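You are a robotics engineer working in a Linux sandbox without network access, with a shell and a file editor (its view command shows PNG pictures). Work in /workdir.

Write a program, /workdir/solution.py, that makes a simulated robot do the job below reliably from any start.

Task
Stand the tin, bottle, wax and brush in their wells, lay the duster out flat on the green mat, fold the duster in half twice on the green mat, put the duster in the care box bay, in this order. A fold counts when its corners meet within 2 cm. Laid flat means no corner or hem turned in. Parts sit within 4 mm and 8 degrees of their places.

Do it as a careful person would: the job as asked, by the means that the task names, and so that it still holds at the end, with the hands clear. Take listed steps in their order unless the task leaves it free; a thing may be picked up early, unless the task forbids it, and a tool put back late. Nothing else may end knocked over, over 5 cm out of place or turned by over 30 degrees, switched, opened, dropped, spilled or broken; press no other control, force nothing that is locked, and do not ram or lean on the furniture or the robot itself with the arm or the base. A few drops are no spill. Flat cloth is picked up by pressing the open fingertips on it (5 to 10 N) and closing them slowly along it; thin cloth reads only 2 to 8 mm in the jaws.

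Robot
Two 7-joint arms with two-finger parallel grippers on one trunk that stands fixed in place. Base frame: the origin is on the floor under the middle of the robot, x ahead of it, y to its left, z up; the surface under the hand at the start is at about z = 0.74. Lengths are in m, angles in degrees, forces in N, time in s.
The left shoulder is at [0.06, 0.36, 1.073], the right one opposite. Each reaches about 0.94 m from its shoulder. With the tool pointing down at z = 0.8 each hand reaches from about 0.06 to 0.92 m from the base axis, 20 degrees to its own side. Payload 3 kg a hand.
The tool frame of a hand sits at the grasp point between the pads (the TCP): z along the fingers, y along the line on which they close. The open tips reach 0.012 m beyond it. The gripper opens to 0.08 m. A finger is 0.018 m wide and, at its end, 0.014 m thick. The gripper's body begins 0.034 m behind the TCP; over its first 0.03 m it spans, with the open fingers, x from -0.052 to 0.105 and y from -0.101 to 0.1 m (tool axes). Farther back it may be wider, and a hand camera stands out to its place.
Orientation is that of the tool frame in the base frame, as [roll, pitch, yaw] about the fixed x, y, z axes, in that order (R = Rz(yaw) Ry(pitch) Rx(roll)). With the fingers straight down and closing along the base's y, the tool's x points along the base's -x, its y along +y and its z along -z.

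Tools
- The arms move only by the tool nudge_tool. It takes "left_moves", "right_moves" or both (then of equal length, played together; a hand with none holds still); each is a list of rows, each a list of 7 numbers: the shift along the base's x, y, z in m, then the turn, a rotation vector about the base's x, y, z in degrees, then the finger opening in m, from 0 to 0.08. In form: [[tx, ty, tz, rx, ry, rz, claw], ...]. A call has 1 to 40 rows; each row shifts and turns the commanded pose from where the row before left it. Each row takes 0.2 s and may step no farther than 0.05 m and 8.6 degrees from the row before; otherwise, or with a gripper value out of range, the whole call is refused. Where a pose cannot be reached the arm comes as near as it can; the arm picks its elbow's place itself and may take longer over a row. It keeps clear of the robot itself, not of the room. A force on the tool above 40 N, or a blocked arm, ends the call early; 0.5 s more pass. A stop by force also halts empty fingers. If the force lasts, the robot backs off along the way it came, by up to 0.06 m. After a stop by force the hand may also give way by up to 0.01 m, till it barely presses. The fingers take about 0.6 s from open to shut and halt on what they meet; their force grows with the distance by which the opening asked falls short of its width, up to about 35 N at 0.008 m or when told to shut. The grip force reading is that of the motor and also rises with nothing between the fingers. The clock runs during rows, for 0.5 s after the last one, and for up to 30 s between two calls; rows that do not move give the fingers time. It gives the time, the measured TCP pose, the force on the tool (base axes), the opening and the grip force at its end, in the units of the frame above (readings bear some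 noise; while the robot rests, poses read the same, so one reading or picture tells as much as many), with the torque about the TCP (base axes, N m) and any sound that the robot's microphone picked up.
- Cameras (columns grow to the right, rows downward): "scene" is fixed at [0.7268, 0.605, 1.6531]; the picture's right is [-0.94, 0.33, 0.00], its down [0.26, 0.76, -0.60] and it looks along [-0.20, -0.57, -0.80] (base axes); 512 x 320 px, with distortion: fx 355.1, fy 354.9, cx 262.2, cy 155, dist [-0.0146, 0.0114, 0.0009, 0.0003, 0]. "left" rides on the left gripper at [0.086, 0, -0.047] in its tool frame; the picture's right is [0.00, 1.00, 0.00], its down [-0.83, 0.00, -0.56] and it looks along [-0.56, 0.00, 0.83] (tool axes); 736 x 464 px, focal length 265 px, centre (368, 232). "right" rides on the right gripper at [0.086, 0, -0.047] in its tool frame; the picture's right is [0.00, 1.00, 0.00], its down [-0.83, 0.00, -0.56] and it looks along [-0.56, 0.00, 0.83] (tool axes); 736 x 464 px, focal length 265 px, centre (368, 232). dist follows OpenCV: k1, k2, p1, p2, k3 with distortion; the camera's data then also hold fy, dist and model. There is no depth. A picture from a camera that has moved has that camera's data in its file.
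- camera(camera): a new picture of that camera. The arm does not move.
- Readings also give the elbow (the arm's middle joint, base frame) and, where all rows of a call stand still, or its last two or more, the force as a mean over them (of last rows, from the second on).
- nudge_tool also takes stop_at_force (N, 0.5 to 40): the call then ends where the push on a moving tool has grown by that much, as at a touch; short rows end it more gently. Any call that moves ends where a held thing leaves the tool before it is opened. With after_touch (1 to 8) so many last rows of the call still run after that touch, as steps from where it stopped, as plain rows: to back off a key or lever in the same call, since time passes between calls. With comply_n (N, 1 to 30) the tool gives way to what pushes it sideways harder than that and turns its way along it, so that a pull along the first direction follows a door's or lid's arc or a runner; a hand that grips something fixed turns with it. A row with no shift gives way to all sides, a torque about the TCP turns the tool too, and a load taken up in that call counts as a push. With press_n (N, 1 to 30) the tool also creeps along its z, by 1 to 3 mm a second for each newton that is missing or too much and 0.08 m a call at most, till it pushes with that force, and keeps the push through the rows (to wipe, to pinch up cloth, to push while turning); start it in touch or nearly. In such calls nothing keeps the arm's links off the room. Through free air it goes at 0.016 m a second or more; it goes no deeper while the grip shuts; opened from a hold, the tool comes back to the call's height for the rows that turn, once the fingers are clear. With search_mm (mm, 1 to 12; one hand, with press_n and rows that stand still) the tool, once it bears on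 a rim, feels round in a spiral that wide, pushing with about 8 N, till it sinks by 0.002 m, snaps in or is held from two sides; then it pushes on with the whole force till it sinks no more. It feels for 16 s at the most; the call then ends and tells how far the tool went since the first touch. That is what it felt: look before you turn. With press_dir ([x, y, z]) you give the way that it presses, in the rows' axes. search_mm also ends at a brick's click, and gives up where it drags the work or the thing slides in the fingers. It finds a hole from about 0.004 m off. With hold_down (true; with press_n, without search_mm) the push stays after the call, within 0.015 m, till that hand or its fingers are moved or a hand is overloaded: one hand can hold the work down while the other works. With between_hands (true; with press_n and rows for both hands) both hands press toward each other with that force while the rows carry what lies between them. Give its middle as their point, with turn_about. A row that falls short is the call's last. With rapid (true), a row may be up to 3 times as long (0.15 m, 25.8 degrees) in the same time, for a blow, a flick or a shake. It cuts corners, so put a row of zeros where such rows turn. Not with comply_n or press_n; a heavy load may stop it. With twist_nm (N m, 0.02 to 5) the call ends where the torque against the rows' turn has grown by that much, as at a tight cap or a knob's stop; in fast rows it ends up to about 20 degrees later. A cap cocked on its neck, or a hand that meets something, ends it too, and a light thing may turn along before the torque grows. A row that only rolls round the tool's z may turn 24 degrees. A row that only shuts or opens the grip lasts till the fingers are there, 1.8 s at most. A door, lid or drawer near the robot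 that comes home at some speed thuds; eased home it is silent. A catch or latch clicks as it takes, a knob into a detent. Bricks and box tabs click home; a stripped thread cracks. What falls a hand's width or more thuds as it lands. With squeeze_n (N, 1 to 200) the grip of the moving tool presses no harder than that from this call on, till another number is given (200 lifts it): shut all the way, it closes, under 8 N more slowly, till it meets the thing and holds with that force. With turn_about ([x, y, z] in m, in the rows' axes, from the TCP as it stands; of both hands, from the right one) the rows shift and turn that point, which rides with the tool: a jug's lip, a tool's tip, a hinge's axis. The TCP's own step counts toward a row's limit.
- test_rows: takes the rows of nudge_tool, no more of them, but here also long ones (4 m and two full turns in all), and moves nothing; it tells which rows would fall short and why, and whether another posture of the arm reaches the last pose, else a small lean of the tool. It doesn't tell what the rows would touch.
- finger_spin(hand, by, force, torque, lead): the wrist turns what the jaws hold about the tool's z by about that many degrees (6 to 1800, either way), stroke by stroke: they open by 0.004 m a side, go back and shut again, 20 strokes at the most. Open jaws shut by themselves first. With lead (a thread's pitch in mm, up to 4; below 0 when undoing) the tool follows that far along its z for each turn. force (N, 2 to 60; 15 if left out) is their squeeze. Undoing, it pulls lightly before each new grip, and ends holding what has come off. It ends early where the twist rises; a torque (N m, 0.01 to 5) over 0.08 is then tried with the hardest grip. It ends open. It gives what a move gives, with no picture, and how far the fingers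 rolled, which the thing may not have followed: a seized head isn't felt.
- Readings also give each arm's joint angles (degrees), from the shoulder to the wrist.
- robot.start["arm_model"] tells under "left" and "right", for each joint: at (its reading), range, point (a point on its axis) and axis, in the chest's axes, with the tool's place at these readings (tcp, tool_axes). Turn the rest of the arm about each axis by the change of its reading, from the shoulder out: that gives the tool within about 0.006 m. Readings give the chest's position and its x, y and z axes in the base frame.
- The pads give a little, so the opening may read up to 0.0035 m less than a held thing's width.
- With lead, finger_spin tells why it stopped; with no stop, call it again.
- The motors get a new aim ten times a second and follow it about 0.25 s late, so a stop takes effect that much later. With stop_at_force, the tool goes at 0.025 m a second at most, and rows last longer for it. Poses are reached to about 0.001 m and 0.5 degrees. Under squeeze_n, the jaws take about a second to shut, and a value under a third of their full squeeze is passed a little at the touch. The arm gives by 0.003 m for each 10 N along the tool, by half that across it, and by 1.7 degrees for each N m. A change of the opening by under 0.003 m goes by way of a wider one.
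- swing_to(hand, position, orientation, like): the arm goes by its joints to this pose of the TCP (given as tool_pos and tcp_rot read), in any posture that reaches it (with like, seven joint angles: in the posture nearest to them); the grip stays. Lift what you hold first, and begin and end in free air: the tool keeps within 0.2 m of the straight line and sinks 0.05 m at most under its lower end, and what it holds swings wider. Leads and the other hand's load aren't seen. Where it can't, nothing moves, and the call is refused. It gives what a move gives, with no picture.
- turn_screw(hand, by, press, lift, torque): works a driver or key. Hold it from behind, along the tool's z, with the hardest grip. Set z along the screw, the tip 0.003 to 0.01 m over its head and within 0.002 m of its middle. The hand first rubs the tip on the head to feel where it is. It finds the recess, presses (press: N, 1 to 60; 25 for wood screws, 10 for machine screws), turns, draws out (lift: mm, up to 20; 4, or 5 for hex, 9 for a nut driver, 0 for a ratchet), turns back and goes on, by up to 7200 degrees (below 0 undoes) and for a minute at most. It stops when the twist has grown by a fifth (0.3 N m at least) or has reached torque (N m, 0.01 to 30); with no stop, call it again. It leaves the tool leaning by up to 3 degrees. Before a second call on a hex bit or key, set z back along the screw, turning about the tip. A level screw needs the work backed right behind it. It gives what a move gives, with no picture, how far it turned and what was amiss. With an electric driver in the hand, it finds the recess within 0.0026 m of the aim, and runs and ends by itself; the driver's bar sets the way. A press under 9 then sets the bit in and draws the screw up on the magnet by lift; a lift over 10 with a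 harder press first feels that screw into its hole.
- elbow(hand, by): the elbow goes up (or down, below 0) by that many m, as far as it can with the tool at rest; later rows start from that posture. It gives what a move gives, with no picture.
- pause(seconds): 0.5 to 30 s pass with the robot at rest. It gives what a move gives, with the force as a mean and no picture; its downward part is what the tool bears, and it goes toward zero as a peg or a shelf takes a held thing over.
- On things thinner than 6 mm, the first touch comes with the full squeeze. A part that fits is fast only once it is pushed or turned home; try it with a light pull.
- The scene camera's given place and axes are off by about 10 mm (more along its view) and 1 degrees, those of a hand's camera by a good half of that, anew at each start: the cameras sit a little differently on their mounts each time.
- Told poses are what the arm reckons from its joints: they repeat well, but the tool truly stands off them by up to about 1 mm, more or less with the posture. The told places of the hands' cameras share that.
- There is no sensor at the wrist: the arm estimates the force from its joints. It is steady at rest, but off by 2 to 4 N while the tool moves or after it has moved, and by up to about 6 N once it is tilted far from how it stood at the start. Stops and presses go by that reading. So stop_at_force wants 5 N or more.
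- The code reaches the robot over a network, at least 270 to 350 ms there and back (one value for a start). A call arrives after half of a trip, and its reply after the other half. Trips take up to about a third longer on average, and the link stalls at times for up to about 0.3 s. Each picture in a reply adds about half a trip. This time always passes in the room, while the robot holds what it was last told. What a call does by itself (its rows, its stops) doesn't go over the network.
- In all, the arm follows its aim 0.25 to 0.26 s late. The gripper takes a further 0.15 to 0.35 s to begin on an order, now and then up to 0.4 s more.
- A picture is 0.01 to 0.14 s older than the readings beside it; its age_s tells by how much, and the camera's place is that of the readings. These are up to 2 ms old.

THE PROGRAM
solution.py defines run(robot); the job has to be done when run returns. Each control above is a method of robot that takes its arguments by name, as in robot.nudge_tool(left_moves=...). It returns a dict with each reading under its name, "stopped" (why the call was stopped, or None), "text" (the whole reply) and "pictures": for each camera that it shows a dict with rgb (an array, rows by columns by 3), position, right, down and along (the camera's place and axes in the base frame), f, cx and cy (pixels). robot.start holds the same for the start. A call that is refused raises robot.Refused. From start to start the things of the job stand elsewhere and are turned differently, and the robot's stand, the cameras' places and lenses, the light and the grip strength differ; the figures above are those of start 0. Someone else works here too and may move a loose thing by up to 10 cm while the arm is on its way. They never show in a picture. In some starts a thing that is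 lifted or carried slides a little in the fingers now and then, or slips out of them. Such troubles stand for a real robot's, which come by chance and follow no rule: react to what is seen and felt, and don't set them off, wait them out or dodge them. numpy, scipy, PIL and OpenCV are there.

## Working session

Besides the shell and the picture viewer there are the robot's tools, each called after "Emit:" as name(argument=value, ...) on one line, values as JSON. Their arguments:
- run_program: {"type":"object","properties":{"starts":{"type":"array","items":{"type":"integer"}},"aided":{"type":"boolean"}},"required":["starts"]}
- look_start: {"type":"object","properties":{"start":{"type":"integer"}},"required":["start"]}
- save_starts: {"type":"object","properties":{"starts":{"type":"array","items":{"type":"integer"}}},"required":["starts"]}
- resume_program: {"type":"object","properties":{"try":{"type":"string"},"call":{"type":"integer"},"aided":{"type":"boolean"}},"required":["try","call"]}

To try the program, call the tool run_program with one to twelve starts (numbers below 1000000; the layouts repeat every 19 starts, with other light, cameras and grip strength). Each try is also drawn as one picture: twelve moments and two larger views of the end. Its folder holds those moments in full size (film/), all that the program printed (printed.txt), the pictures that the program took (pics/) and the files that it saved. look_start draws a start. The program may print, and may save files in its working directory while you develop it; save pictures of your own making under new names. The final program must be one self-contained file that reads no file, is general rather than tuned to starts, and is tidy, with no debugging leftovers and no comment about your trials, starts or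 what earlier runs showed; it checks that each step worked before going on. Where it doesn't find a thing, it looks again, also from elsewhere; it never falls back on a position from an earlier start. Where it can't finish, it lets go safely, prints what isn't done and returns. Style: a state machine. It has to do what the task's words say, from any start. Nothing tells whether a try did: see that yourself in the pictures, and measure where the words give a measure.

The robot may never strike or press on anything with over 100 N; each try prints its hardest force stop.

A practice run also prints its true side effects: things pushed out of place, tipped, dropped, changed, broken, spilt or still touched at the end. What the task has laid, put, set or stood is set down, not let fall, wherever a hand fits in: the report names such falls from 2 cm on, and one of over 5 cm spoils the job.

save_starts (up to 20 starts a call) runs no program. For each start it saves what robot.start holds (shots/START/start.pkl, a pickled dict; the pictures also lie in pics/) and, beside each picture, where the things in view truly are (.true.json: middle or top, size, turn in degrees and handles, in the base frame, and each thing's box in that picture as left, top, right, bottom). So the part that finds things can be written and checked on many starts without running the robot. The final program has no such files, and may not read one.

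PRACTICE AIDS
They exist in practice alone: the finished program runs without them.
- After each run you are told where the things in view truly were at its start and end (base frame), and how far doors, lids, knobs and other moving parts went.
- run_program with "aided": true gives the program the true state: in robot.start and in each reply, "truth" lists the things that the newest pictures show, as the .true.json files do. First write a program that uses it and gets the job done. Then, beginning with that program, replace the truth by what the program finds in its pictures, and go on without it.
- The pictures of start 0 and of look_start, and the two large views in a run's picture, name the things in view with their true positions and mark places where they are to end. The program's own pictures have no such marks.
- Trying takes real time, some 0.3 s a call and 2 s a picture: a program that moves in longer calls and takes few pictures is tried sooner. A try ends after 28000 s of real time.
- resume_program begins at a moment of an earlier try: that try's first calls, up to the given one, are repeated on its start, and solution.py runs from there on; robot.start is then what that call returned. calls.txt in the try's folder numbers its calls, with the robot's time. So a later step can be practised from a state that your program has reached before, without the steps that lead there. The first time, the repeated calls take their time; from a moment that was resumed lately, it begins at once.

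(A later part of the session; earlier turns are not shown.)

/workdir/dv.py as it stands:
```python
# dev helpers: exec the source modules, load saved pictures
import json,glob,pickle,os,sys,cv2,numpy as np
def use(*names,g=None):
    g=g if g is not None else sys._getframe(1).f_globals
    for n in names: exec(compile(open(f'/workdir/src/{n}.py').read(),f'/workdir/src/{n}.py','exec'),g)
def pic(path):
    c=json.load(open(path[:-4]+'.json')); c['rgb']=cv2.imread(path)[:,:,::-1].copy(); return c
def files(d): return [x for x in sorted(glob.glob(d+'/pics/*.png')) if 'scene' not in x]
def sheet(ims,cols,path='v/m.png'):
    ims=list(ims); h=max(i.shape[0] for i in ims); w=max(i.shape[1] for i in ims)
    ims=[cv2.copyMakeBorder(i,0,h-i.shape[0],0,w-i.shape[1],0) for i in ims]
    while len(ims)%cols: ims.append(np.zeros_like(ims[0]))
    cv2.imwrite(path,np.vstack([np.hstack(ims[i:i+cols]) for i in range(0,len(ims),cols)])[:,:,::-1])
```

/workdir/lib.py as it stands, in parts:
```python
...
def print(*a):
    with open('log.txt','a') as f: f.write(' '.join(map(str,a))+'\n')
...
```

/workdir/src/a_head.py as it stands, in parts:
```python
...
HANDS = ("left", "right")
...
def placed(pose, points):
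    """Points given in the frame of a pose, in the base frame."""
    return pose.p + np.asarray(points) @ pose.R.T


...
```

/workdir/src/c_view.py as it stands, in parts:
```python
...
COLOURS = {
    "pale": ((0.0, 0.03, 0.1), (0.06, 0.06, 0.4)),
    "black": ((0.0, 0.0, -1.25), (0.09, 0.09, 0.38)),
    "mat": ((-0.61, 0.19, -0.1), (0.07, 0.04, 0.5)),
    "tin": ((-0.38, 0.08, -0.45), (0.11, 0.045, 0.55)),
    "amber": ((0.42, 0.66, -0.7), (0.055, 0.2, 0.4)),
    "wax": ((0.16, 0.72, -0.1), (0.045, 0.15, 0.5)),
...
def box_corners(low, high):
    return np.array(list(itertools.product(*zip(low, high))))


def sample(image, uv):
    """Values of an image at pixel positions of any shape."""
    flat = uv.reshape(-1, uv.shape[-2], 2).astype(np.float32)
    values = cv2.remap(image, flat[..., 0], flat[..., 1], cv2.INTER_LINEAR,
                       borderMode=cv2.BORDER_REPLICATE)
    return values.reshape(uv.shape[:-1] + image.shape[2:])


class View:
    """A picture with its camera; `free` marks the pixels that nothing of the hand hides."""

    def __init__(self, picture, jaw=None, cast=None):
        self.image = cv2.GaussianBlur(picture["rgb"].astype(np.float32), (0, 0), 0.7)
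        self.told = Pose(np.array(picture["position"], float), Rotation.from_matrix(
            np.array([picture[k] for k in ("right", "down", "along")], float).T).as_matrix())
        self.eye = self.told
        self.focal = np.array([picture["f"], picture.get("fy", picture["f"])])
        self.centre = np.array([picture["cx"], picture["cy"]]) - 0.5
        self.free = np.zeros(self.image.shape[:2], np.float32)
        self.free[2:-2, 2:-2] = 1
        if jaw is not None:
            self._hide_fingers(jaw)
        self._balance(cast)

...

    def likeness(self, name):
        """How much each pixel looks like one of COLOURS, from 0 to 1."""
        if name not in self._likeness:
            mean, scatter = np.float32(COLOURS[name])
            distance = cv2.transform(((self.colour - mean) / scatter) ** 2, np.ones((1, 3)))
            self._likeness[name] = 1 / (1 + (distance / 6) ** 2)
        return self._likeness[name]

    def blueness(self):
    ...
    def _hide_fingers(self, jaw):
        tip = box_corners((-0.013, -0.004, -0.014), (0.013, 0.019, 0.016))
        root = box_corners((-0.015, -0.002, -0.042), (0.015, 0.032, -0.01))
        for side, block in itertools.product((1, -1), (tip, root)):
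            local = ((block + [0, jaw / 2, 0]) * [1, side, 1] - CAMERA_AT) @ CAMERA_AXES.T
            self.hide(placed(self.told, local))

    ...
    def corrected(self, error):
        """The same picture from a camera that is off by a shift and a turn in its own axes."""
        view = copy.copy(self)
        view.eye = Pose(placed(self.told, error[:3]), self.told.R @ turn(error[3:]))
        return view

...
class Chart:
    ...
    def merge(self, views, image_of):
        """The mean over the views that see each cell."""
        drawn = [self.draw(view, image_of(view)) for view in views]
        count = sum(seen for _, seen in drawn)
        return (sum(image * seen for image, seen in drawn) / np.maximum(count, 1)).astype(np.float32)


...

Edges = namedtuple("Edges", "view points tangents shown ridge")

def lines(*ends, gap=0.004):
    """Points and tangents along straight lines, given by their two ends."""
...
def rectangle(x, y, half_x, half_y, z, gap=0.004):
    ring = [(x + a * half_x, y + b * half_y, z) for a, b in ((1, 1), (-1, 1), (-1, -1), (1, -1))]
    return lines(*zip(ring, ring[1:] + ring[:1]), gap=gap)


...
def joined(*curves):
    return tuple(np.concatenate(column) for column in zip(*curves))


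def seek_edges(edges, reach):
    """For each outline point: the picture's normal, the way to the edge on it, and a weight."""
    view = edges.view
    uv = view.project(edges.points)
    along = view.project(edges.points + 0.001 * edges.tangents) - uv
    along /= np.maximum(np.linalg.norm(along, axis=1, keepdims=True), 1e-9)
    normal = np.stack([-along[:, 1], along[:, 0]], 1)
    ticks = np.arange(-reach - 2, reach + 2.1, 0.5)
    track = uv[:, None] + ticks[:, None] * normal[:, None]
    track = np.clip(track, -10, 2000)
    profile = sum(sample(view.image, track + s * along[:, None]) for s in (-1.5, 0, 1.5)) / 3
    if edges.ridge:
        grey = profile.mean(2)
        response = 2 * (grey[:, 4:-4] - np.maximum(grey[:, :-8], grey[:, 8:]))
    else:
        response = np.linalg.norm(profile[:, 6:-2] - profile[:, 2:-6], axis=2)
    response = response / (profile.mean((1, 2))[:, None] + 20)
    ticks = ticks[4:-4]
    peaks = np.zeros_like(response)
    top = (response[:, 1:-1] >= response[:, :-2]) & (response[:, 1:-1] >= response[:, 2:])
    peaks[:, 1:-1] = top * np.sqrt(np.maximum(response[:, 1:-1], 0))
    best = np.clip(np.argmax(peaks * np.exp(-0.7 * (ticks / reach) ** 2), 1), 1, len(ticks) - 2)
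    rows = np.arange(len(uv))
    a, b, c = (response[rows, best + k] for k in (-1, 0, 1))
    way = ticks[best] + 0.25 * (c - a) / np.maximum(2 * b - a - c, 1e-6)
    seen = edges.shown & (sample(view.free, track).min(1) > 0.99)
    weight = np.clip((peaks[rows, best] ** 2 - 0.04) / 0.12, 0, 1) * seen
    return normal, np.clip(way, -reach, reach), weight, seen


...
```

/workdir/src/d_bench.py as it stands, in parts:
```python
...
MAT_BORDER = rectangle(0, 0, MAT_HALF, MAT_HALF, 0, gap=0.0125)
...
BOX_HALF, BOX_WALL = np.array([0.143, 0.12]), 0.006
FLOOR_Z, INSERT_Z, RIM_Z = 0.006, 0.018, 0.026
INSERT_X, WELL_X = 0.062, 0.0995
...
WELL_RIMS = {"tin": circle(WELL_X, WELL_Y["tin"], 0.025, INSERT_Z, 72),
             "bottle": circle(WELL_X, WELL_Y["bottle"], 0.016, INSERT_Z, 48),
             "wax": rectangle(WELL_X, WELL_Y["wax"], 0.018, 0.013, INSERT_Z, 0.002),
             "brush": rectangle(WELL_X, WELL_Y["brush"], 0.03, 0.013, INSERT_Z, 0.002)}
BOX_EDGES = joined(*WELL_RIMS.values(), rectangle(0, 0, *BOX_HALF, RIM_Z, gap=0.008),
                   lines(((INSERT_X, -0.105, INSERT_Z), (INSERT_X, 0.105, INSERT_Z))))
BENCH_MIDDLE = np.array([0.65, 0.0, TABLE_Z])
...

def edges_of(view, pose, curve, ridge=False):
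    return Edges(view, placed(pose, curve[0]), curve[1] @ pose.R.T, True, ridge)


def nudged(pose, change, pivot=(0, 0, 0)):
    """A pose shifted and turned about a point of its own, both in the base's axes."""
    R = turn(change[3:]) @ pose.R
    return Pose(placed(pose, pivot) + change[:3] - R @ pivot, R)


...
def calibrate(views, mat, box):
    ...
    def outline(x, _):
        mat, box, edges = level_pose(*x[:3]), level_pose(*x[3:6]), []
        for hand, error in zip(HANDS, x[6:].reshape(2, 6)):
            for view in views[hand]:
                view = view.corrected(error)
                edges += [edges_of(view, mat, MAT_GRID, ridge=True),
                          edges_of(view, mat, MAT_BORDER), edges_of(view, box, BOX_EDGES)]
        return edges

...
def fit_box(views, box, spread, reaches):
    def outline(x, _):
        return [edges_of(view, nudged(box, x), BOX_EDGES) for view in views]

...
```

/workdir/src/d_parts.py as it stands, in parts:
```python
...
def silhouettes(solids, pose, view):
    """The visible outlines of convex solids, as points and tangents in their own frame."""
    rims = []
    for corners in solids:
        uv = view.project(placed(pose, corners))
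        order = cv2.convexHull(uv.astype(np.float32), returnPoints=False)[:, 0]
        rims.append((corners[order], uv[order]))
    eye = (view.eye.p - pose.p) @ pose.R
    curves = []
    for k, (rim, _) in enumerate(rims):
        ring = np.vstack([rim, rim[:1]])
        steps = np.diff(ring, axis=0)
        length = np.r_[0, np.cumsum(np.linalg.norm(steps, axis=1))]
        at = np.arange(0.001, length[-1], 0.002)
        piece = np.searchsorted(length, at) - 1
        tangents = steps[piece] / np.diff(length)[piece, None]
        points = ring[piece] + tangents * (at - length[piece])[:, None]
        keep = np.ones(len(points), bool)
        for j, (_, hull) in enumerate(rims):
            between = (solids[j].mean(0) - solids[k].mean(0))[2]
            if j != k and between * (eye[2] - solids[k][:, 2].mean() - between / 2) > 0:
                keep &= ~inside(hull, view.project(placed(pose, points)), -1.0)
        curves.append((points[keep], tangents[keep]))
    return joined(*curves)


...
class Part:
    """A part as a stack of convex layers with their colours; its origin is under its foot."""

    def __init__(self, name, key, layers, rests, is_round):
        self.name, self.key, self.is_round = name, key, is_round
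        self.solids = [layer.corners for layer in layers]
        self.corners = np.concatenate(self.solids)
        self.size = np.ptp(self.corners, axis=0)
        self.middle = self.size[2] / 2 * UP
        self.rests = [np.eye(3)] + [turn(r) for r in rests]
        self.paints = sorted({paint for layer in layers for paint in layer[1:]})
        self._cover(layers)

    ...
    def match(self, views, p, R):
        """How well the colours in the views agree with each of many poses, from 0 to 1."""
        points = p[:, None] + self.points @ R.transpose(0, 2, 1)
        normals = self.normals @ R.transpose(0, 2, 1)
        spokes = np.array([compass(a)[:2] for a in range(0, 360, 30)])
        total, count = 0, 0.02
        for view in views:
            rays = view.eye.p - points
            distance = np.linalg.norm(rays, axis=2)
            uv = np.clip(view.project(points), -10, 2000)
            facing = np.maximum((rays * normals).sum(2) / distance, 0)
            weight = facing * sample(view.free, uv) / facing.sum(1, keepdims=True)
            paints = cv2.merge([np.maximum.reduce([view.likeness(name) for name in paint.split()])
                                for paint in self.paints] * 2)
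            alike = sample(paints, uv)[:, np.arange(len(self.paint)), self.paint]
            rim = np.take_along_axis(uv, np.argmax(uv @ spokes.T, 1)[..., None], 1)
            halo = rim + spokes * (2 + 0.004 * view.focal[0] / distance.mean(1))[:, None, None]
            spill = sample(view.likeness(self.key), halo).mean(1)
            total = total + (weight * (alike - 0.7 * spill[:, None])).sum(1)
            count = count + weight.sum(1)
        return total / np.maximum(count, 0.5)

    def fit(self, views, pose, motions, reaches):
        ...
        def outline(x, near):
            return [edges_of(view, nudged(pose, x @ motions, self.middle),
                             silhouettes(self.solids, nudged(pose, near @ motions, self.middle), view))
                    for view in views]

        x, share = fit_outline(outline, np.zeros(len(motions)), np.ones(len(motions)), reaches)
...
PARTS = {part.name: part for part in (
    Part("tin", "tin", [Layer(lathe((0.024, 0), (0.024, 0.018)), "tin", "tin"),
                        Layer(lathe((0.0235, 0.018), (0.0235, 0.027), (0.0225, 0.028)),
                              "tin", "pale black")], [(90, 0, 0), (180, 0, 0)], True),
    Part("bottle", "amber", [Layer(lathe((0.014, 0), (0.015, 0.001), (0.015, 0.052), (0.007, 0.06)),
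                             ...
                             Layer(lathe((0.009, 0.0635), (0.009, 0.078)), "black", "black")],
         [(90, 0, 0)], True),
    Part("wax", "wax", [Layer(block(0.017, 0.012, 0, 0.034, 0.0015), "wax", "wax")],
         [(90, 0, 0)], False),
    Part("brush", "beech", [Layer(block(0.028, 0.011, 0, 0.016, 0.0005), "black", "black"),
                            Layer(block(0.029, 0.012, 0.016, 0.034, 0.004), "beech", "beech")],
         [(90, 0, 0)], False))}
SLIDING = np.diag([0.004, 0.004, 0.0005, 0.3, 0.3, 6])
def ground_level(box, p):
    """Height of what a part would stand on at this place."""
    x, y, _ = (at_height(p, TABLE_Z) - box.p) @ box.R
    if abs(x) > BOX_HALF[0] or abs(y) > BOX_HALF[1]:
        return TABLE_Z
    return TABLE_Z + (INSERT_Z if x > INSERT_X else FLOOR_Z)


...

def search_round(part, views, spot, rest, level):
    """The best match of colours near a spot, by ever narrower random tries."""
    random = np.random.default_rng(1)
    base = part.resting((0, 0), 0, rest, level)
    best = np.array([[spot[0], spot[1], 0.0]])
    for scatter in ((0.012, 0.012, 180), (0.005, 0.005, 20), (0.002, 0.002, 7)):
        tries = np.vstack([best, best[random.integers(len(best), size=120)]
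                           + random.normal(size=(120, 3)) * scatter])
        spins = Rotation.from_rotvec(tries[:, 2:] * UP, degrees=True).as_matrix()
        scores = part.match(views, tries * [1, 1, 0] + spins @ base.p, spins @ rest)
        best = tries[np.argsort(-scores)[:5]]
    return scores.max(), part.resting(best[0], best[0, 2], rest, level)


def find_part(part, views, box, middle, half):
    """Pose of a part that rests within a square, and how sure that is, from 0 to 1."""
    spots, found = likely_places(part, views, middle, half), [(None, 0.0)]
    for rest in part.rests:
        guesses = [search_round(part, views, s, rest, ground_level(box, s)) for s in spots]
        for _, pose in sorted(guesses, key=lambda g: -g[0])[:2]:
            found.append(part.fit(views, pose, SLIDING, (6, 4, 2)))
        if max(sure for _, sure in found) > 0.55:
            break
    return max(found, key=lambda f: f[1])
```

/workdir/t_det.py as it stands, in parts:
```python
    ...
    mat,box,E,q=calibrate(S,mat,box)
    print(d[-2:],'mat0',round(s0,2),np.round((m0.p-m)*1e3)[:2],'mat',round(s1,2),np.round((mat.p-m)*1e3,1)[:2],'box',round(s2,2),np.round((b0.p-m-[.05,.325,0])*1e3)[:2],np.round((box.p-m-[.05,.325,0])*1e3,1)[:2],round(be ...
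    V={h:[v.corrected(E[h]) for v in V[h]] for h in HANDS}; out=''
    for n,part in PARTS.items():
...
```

View /workdir/v/m.png

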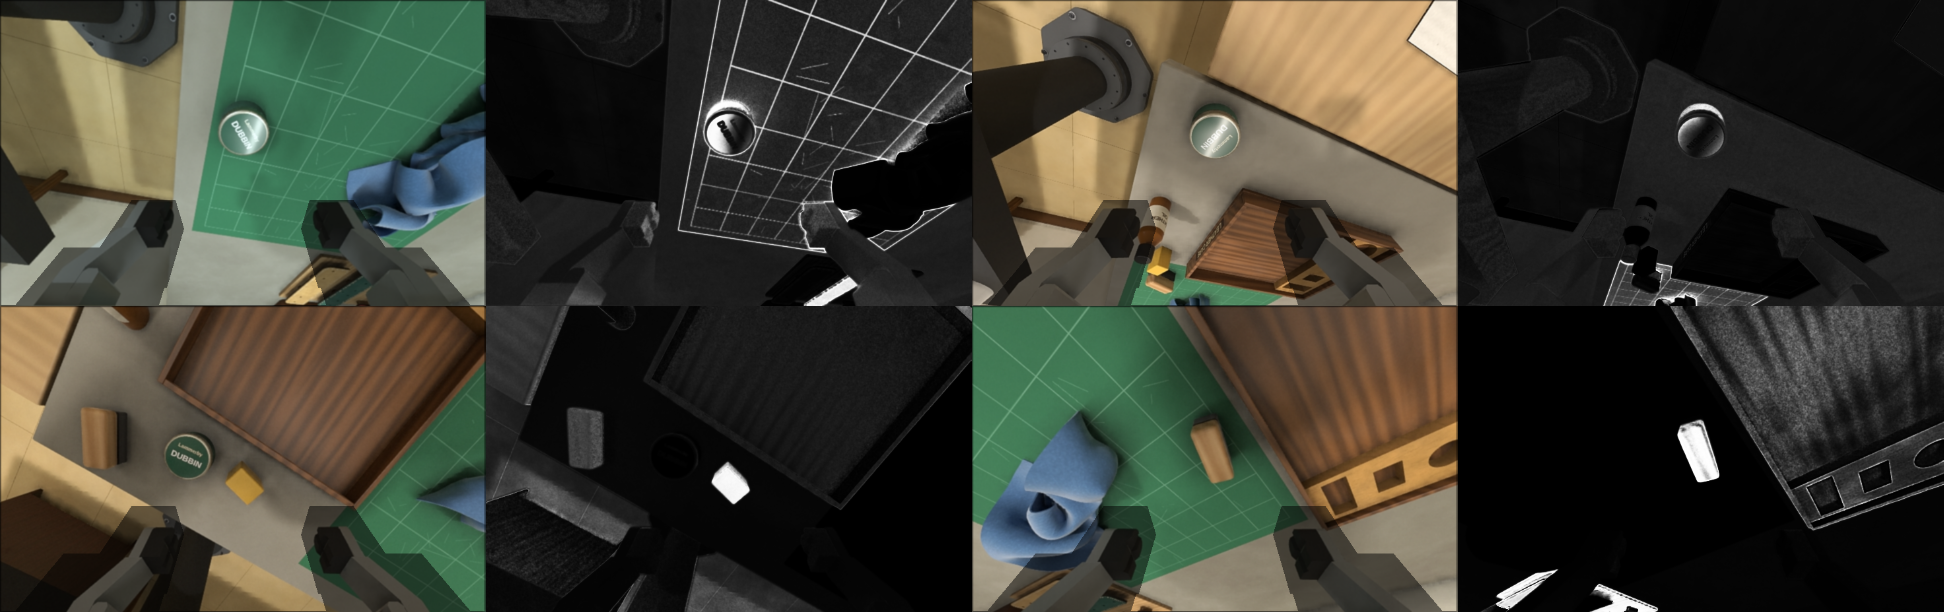

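```bash
cd /workdir; python3 - <<'E'
s=open('src/c_view.py').read()
s=s.replace('''    "amber":''','''    "glare": ((-0.19, 0.01, 0.2), (0.045, 0.04, 0.35)),
    "amber":''')
s=s.replace('''    def likeness(self, name):
        """How much each pixel looks like one of COLOURS, from 0 to 1."""
        if name not in self._likeness:
            mean, scatter = np.float32(COLOURS[name])
            distance = cv2.transform(((self.colour - mean) / scatter) ** 2, np.ones((1, 3)))
            self._likeness[name] = 1 / (1 + (distance / 6) ** 2)
        return self._likeness[name]
''','''    def likeness(self, paint):
        """How much each pixel looks like one of the named COLOURS, from 0 to 1."""
        if paint not in self._likeness:
            distance = np.min([cv2.transform(((self.colour - mean) / scatter) ** 2, np.ones((1, 3)))
                               for mean, scatter in np.float32([COLOURS[n] for n in paint.split()])], 0)
            self._likeness[paint] = 1 / (1 + (distance / 6) ** 2)
        return self._likeness[paint]
''')
s=s.replace("def __init__(self, picture, jaw=None, cast=None):","def __init__(self, picture, jaw=None, error=np.zeros(6), cast=None):")
s=s.replace("        self.eye = self.told\n","        self.eye = self.corrected(error).eye\n")
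s=s.replace("tip = box_corners((-0.013, -0.004, -0.014), (0.013, 0.019, 0.016))","tip = box_corners((-0.012, -0.002, -0.012), (0.011, 0.016, 0.013))")
s=s.replace("root = box_corners((-0.015, -0.002, -0.042), (0.015, 0.032, -0.01))","root = box_corners((-0.013, 0.0, -0.042), (0.013, 0.028, -0.012))")
open('src/c_view.py','w').write(s)
s=open('src/d_parts.py').read()
s=s.replace('''            paints = cv2.merge([np.maximum.reduce([view.likeness(name) for name in paint.split()])
                                for paint in self.paints] * 2)
            alike = sample(paints, uv)[:, np.arange(len(self.paint)), self.paint]
''','''            alike = np.choose(self.paint, [sample(view.likeness(p), uv) for p in self.paints])
''')
s=s.replace('Part("tin", "tin", [','Part("tin", "tin glare", [').replace('"tin", "pale black")','"tin glare", "pale black")')
s=s.replace('''    best = np.array([[spot[0], spot[1], 0.0]])
    for scatter in ((0.012, 0.012, 180), (0.005, 0.005, 20), (0.002, 0.002, 7)):
        tries = np.vstack([best, best[random.integers(len(best), size=120)]
                           + random.normal(size=(120, 3)) * scatter])
''','''    best = np.array([[spot[0], spot[1], 0.0]])
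    for shift, spin in ((0.012, 180), (0.006, 60), (0.003, 25), (0.0015, 8)):
        tries = np.vstack([best, best[random.integers(len(best), size=150)]
                           + random.normal(size=(150, 3)) * (shift, shift, spin)])
''').replace("np.argsort(-scores)[:5]]","np.argsort(-scores)[:8]]").replace("SLIDING, (6, 4, 2))","SLIDING, (8, 5, 3, 2))")
open('src/d_parts.py','w').write(s)
s=open('t_det.py').read()
s=s.replace("V={h:[v.corrected(E[h]) for v in V[h]] for h in HANDS}","V={h:[View(pic(f),0.08,E[h],V[h][2].cast) for f in fs if h in f] for h in HANDS}").replace("    print(d[-2:],'mat0'","    if 0: print(d[-2:],'mat0'")
open('t_det.py','w').write(s)
E
python3 t_det.py
```

```text
  tin 0.46 [-0.3,1.0,0.2] / 0.38 [0.4,0.8,-0.1]  bottle 0.45 [0.5,1.1,0.0] / 0.49 [0.2,0.4,-0.1]  wax 0.71 [0.6,0.7,0.0,-2.0] / 0.86 [0.6,0.0,-0.1,-0.3]  brush 0.68 [0.3,0.3,0.0,-0.3] / 0.77 [1.3,-0.0,0.0,-0.2] t 4.3
  tin 0.42 [-2.4,-0.2,-0.1] / 0.53 [-1.7,0.3,0.1]  bottle 0.40 [-2.9,0.8,-0.0] / 0.56 [-1.6,0.7,0.0]  wax 0.66 [-1.9,0.1,-0.2,1.0] / 0.80 [-1.7,0.6,-0.1,-0.2]  brush 0.64 [-1.9,0.5,-0.1,1.7] / 0.75 [-1.1,0.7,0.0,-0.1] t 4.2
  tin 0.50 [-0.0,1.7,-0.0] / 0.53 [-3.3,1.7,-0.0]  bottle 0.46 [-0.8,5.4,-0.1] / 0.56 [-2.7,2.6,0.1]  wax 0.48 [-0.2,2.0,0.0,-2.9] / 0.88 [-1.0,0.5,0.0,-0.2]  brush 0.54 [-1.3,1.2,-0.3,1.0] / 0.81 [-2.5,1.2,-0.1,0.3] t 4.7
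  tin 0.66 [0.8,0.6,0.1] / 0.48 [0.8,0.2,-0.1]  bottle 0.45 [1.5,0.3,-0.0] / 0.52 [1.4,0.1,-0.1]  wax 0.52 [-0.2,0.1,-0.1,-0.2] / 0.84 [0.1,-0.3,-0.1,1.4]  brush 0.52 [0.3,0.3,-0.1,-0.5] / 0.67 [0.8,0.6,-0.0,-0.2] t 4.0
  tin 0.57 [-0.5,1.0,-0.0] / 0.49 [-0.5,0.0,-0.0]  bottle 0.36 [0.1,1.3,-0.1] / 0.45 [1.2,0.4,0.0]  wax 0.74 [-0.2,0.7,-0.1,0.2] / 0.80 [-0.1,-0.0,-0.1,-0.5]  brush 0.65 [-0.3,0.3,-0.1,-0.6] / 0.48 [6.1,-0.8,0.0,-1.9] t 3.8
  tin 0.58 [-1.7,-1.3,0.1] / 0.64 [-1.1,-0.5,0.0]  bottle 0.33 [-2.5,-1.7,0.0] / 0.44 [-0.4,0.0,-0.1]  wax 0.35 [-0.2,-1.0,-0.1,-0.9] / 0.77 [-0.3,-0.7,-0.1,1.2]  brush 0.72 [0.0,-1.1,-0.1,0.8] / 0.79 [0.3,-0.7,-0.1,0.4] t 3.6
  tin 0.53 [0.9,1.0,0.1] / 0.62 [1.1,-0.8,-0.0]  bottle 0.41 [2.1,0.4,-0.0] / 0.44 [1.5,-0.3,-0.1]  wax 0.67 [-0.7,0.8,-0.0,-1.4] / 0.89 [1.5,-0.9,-0.1,0.1]  brush 0.68 [0.2,0.5,0.3,-1.0] / 0.72 [0.3,2.1,-0.1,-0.6] t 3.8
  tin 0.57 [-3.1,1.4,0.0] / 0.58 [-1.3,0.8,-0.0]  bottle 0.56 [-2.6,3.0,-0.1] / 0.43 [-0.5,0.8,0.0]  wax 0.70 [-2.1,1.0,-0.1,0.9] / 0.76 [-1.9,-0.1,-0.0,-0.7]  brush 0.64 [-3.5,2.0,-0.1,-0.3] / 0.73 [-1.1,0.6,0.0,-0.9] t 3.0
  tin 0.51 [-0.3,-0.3,0.0] / 0.37 [-2.1,-2.5,-0.0]  bottle 0.61 [-0.1,-0.7,-0.0] / 0.45 [0.3,0.4,-0.1]  wax 0.62 [0.1,-1.1,-0.0,-3.1] / 0.72 [-0.2,-1.8,-0.1,-1.2]  brush 0.70 [0.0,0.3,0.2,1.3] / 0.83 [0.0,0.1,-0.1,-0.1] t 3.8
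  tin 0.53 [-2.0,1.3,-0.1] / 0.50 [-0.6,0.5,-0.0]  bottle 0.48 [-2.4,0.3,0.0] / 0.45 [-1.6,-1.5,-0.0]  wax 0.70 [-1.8,-0.2,-0.1,2.6] / 0.81 [-0.5,0.1,0.0,-0.5]  brush 0.61 [-1.7,-1.2,-0.1,-0.3] t 4.0
  tin 0.55 [0.4,-1.7,0.0] / 0.58 [-0.2,-0.8,0.0]  bottle 0.52 [0.6,-1.6,-0.2] / 0.47 [0.1,0.3,-0.1]  wax 0.48 [0.9,-1.0,-0.1,-0.5] / 0.53 [0.7,-1.1,-0.0,-6.5]  brush 0.44 [1.9,-0.5,-0.1,0.6] / 0.64 [1.9,-1.6,-0.1,0.9] t 4.1
  tin 0.64 [-1.4,-0.5,0.1] / 0.52 [-0.8,-0.8,-0.0]  bottle 0.31 [-0.7,-0.3,-0.1] / 0.17 [-5.1,-1.2,-0.0]  wax 0.65 [-0.5,-0.4,-0.1,2.2] / 0.85 [-0.4,-0.5,-0.1,0.7]  brush 0.67 [-0.6,-0.3,-0.0,-0.6] / 0.73 [-0.6,-0.4,0.0,-0.5] t 3.7
```

```bash
cd /workdir; python3 - <<'E'
s=open('src/c_view.py').read()
s=s.replace('Edges = namedtuple("Edges", "view points tangents shown ridge")','''# The cue is "ridge" for a thin bright line, else the paint that ends at the edge, if any.
Edges = namedtuple("Edges", "view points tangents cue")''')
s=s.replace("    if edges.ridge:\n",'    if edges.cue == "ridge":\n')
s=s.replace('''    best = np.clip(np.argmax(peaks * np.exp(-0.7 * (ticks / reach) ** 2), 1), 1, len(ticks) - 2)
''','''    favour = np.exp(-0.7 * (ticks / reach) ** 2)
    if edges.cue not in (None, "ridge"):
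        alike = sample(view.likeness(edges.cue), track)
        favour = favour * (0.4 + abs(alike[:, 8:] - alike[:, :-8]))
    best = np.clip(np.argmax(peaks * favour, 1), 1, len(ticks) - 2)
''')
s=s.replace("seen = edges.shown & (sample(view.free, track).min(1) > 0.99)","seen = sample(view.free, track).min(1) > 0.99")
open('src/c_view.py','w').write(s)
s=open('src/d_bench.py').read()
s=s.replace('''def edges_of(view, pose, curve, ridge=False):
    return Edges(view, placed(pose, curve[0]), curve[1] @ pose.R.T, True, ridge)
''','''def edges_of(view, pose, curve, cue=None):
    return Edges(view, placed(pose, curve[0]), curve[1] @ pose.R.T, cue)


def box_edges(view, box):
    return [edges_of(view, box, INSERT_EDGES, "tan"), edges_of(view, box, RIM_EDGES)]
''')
s=s.replace('''BOX_EDGES = joined(*WELL_RIMS.values(), rectangle(0, 0, *BOX_HALF, RIM_Z, gap=0.008),
                   lines(((INSERT_X, -0.105, INSERT_Z), (INSERT_X, 0.105, INSERT_Z))))''','''INSERT_EDGES = joined(*WELL_RIMS.values(),
                      lines(((INSERT_X, -0.105, INSERT_Z), (INSERT_X, 0.105, INSERT_Z))))
RIM_EDGES = rectangle(0, 0, *BOX_HALF, RIM_Z, gap=0.008)''')
s=s.replace('''MAT_GRID, ridge=True),
                          edges_of(view, mat, MAT_BORDER), edges_of(view, box, BOX_EDGES)]''','''MAT_GRID, "ridge"),
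                          edges_of(view, mat, MAT_BORDER, "mat"), *box_edges(view, box)]''')
s=s.replace("return [edges_of(view, nudged(box, x), BOX_EDGES) for view in views]","return [edges for view in views for edges in box_edges(view, nudged(box, x))]")
open('src/d_bench.py','w').write(s)
s=open('src/d_parts.py').read()
s=s.replace("    return joined(*curves)\n","    return curves\n")
s=s.replace('''            return [edges_of(view, nudged(pose, x @ motions, self.middle),
                             silhouettes(self.solids, nudged(pose, near @ motions, self.middle), view))
                    for view in views]
''','''            moved, shown = (nudged(pose, v @ motions, self.middle) for v in (x, near))
            return [edges_of(view, moved, curve, layer.top) for view in views
                    for layer, curve in zip(self.layers, silhouettes(self.solids, shown, view))
                    if len(curve[0])]
''')
s=s.replace("self.name, self.key, self.is_round = name, key, is_round","self.name, self.key, self.layers, self.is_round = name, key, layers, is_round")
s=s.replace("layer.top) for view","layer.side) for view")
s=s.replace("def search_round(part, views, spot, rest, level):","def search_round(part, views, spot, rest, level, random):").replace("    random = np.random.default_rng(1)\n","")
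s=s.replace('''    for rest in part.rests:
        guesses = [search_round(part, views, s, rest, ground_level(box, s)) for s in spots]
        for _, pose in sorted(guesses, key=lambda g: -g[0])[:2]:
''','''    random = np.random.default_rng(1)
    for rest in part.rests:
        guesses = [search_round(part, views, s, rest, ground_level(box, s), random)
                   for s in spots + spots[:1] * 2]
        for _, pose in sorted(guesses, key=lambda g: -g[0])[:4]:
''').replace("if max(sure for _, sure in found) > 0.55:","if max(sure for _, sure in found) > part.sure:")
s=s.replace("def __init__(self, name, key, layers, rests, is_round):","def __init__(self, name, key, layers, rests, is_round, sure):").replace("        self.solids = [","        self.sure = sure\n        self.solids = [",1)
s=s.replace("(180, 0, 0)], True)","(180, 0, 0)], True, 0.4)").replace("[(90, 0, 0)], True)","[(90, 0, 0)], True, 0.35)").replace('''"wax", "wax")],
         [(90, 0, 0)], False)''','''"wax", "wax")],
         [(90, 0, 0)], False, 0.7)''').replace("[(90, 0, 0)], False))}","[(90, 0, 0)], False, 0.55))}")
open('src/d_parts.py','w').write(s)
E
python3 t_det.py
```

```text
  tin 0.46 [-0.3,0.9,0.2] / 0.39 [0.4,0.8,-0.1]  bottle 0.46 [0.5,1.1,0.0] / 0.51 [0.1,0.4,-0.1]  wax 0.71 [0.5,0.7,-0.0,-2.0] / 0.86 [0.6,0.0,-0.1,-0.3]  brush 0.69 [0.3,0.2,0.0,-0.3] / 0.78 [1.3,-0.1,0.0,-0.4] t 3.9
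  tin 0.44 [-2.4,-0.2,-0.1] / 0.54 [-1.6,0.3,0.1]  bottle 0.40 [-2.8,0.7,-0.0] / 0.57 [-1.6,0.7,0.0]  wax 0.66 [-1.9,0.1,-0.2,1.0] / 0.80 [-1.7,0.6,-0.1,-0.1]  brush 0.64 [-2.0,0.6,-0.1,1.7] / 0.75 [-1.1,0.7,0.0,-0.1] t 4.0
  tin 0.50 [-0.0,1.6,-0.0] / 0.41 [-1.2,0.9,-0.0]  bottle 0.46 [-0.8,5.4,-0.1] / 0.58 [-2.7,2.6,0.1]  wax 0.48 [-0.2,2.0,0.0,-2.7] / 0.88 [-1.1,0.5,0.0,0.3]  brush 0.54 [-1.3,1.2,-0.3,0.9] / 0.81 [-2.4,1.2,-0.1,0.3] t 4.1
  tin 0.66 [0.8,0.7,0.1] / 0.48 [0.8,0.2,-0.1]  bottle 0.45 [1.5,0.3,-0.0] / 0.52 [1.4,0.1,-0.1]  wax 0.53 [-0.0,0.1,-0.1,-0.8] / 0.84 [0.1,-0.3,-0.1,1.6]  brush 0.52 [0.3,0.3,-0.1,-0.4] / 0.68 [0.8,0.6,-0.0,-0.3] t 4.5
  tin 0.57 [-0.5,1.0,-0.0] / 0.34 [1.4,-1.1,-0.0]  bottle 0.37 [0.1,1.3,-0.1] / 0.47 [1.2,0.4,0.0]  wax 0.74 [-0.2,0.7,-0.1,0.6] / 0.80 [-0.2,-0.0,-0.1,-0.1]  brush 0.65 [-0.3,0.3,-0.1,-0.6] / 0.74 [0.3,0.9,0.1,-0.8] t 3.7
  tin 0.58 [-1.7,-1.4,0.1] / 0.63 [-1.0,-0.4,0.0]  bottle 0.35 [-2.5,-1.8,0.0] / 0.44 [-0.4,0.0,-0.1]  wax 0.35 [-0.2,-1.0,-0.1,0.4] / 0.77 [-0.3,-0.7,-0.1,1.5]  brush 0.73 [-0.0,-1.1,-0.1,0.7] / 0.79 [0.3,-0.7,-0.1,0.4] t 3.5
  tin 0.55 [0.9,0.9,0.1] / 0.62 [1.1,-0.8,-0.0]  bottle 0.42 [2.1,0.4,-0.0] / 0.44 [1.5,-0.3,-0.1]  wax 0.68 [-0.7,0.8,-0.0,-1.0] / 0.89 [1.5,-0.9,-0.1,0.1]  brush 0.68 [0.1,0.5,0.3,-0.9] / 0.72 [0.3,2.1,-0.1,-0.6] t 3.5
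  tin 0.45 [-2.2,0.4,-0.0] / 0.57 [-1.3,0.8,-0.0]  bottle 0.58 [-2.5,3.0,-0.1] / 0.43 [-0.5,0.8,0.0]  wax 0.70 [-2.1,1.0,-0.1,1.2] / 0.76 [-1.9,-0.1,-0.0,-0.7]  brush 0.66 [-3.6,1.9,-0.1,-0.4] / 0.72 [-1.0,0.6,0.1,-0.8] t 3.6
  tin 0.52 [-0.3,-0.4,0.0] / 0.46 [0.8,-2.3,0.0]  bottle 0.63 [-0.1,-0.7,-0.0] / 0.43 [0.3,0.5,-0.1]  wax 0.62 [0.1,-1.1,-0.0,-3.0] / 0.73 [-0.1,-1.8,-0.1,0.3]  brush 0.70 [0.0,0.3,0.2,1.2] / 0.83 [0.1,0.1,-0.1,0.0] t 3.6
  tin 0.54 [-0.4,0.6,-0.1] / 0.49 [-0.6,0.5,-0.0]  bottle 0.48 [-2.4,0.4,0.0] / 0.46 [-1.6,-1.5,0.0]  wax 0.70 [-1.8,-0.2,-0.1,2.6] / 0.81 [-0.4,0.1,0.0,-0.6]  brush 0.61 [-1.7,-1.2,-0.1,-0.4] t 3.1
  tin 0.57 [0.4,-1.7,0.0] / 0.53 [-0.3,-0.9,-0.0]  bottle 0.52 [0.6,-1.6,-0.3] / 0.47 [0.0,0.2,-0.1]  wax 0.48 [0.9,-1.0,-0.1,-0.5] / 0.72 [1.2,-0.4,-0.0,-1.5]  brush 0.44 [1.9,-0.5,-0.1,0.7] / 0.66 [1.9,-1.7,-0.1,1.0] t 3.9
  tin 0.64 [-1.4,-0.5,0.1] / 0.53 [-0.8,-0.8,-0.0]  bottle 0.30 [-0.8,-0.3,-0.0] / 0.32 [-0.8,-0.5,-0.0]  wax 0.66 [-0.5,-0.4,-0.1,1.9] / 0.85 [-0.4,-0.5,-0.1,0.7]  brush 0.68 [-0.6,-0.3,0.0,-0.6] / 0.76 [-0.6,-0.5,0.0,-0.4] t 4.1
```

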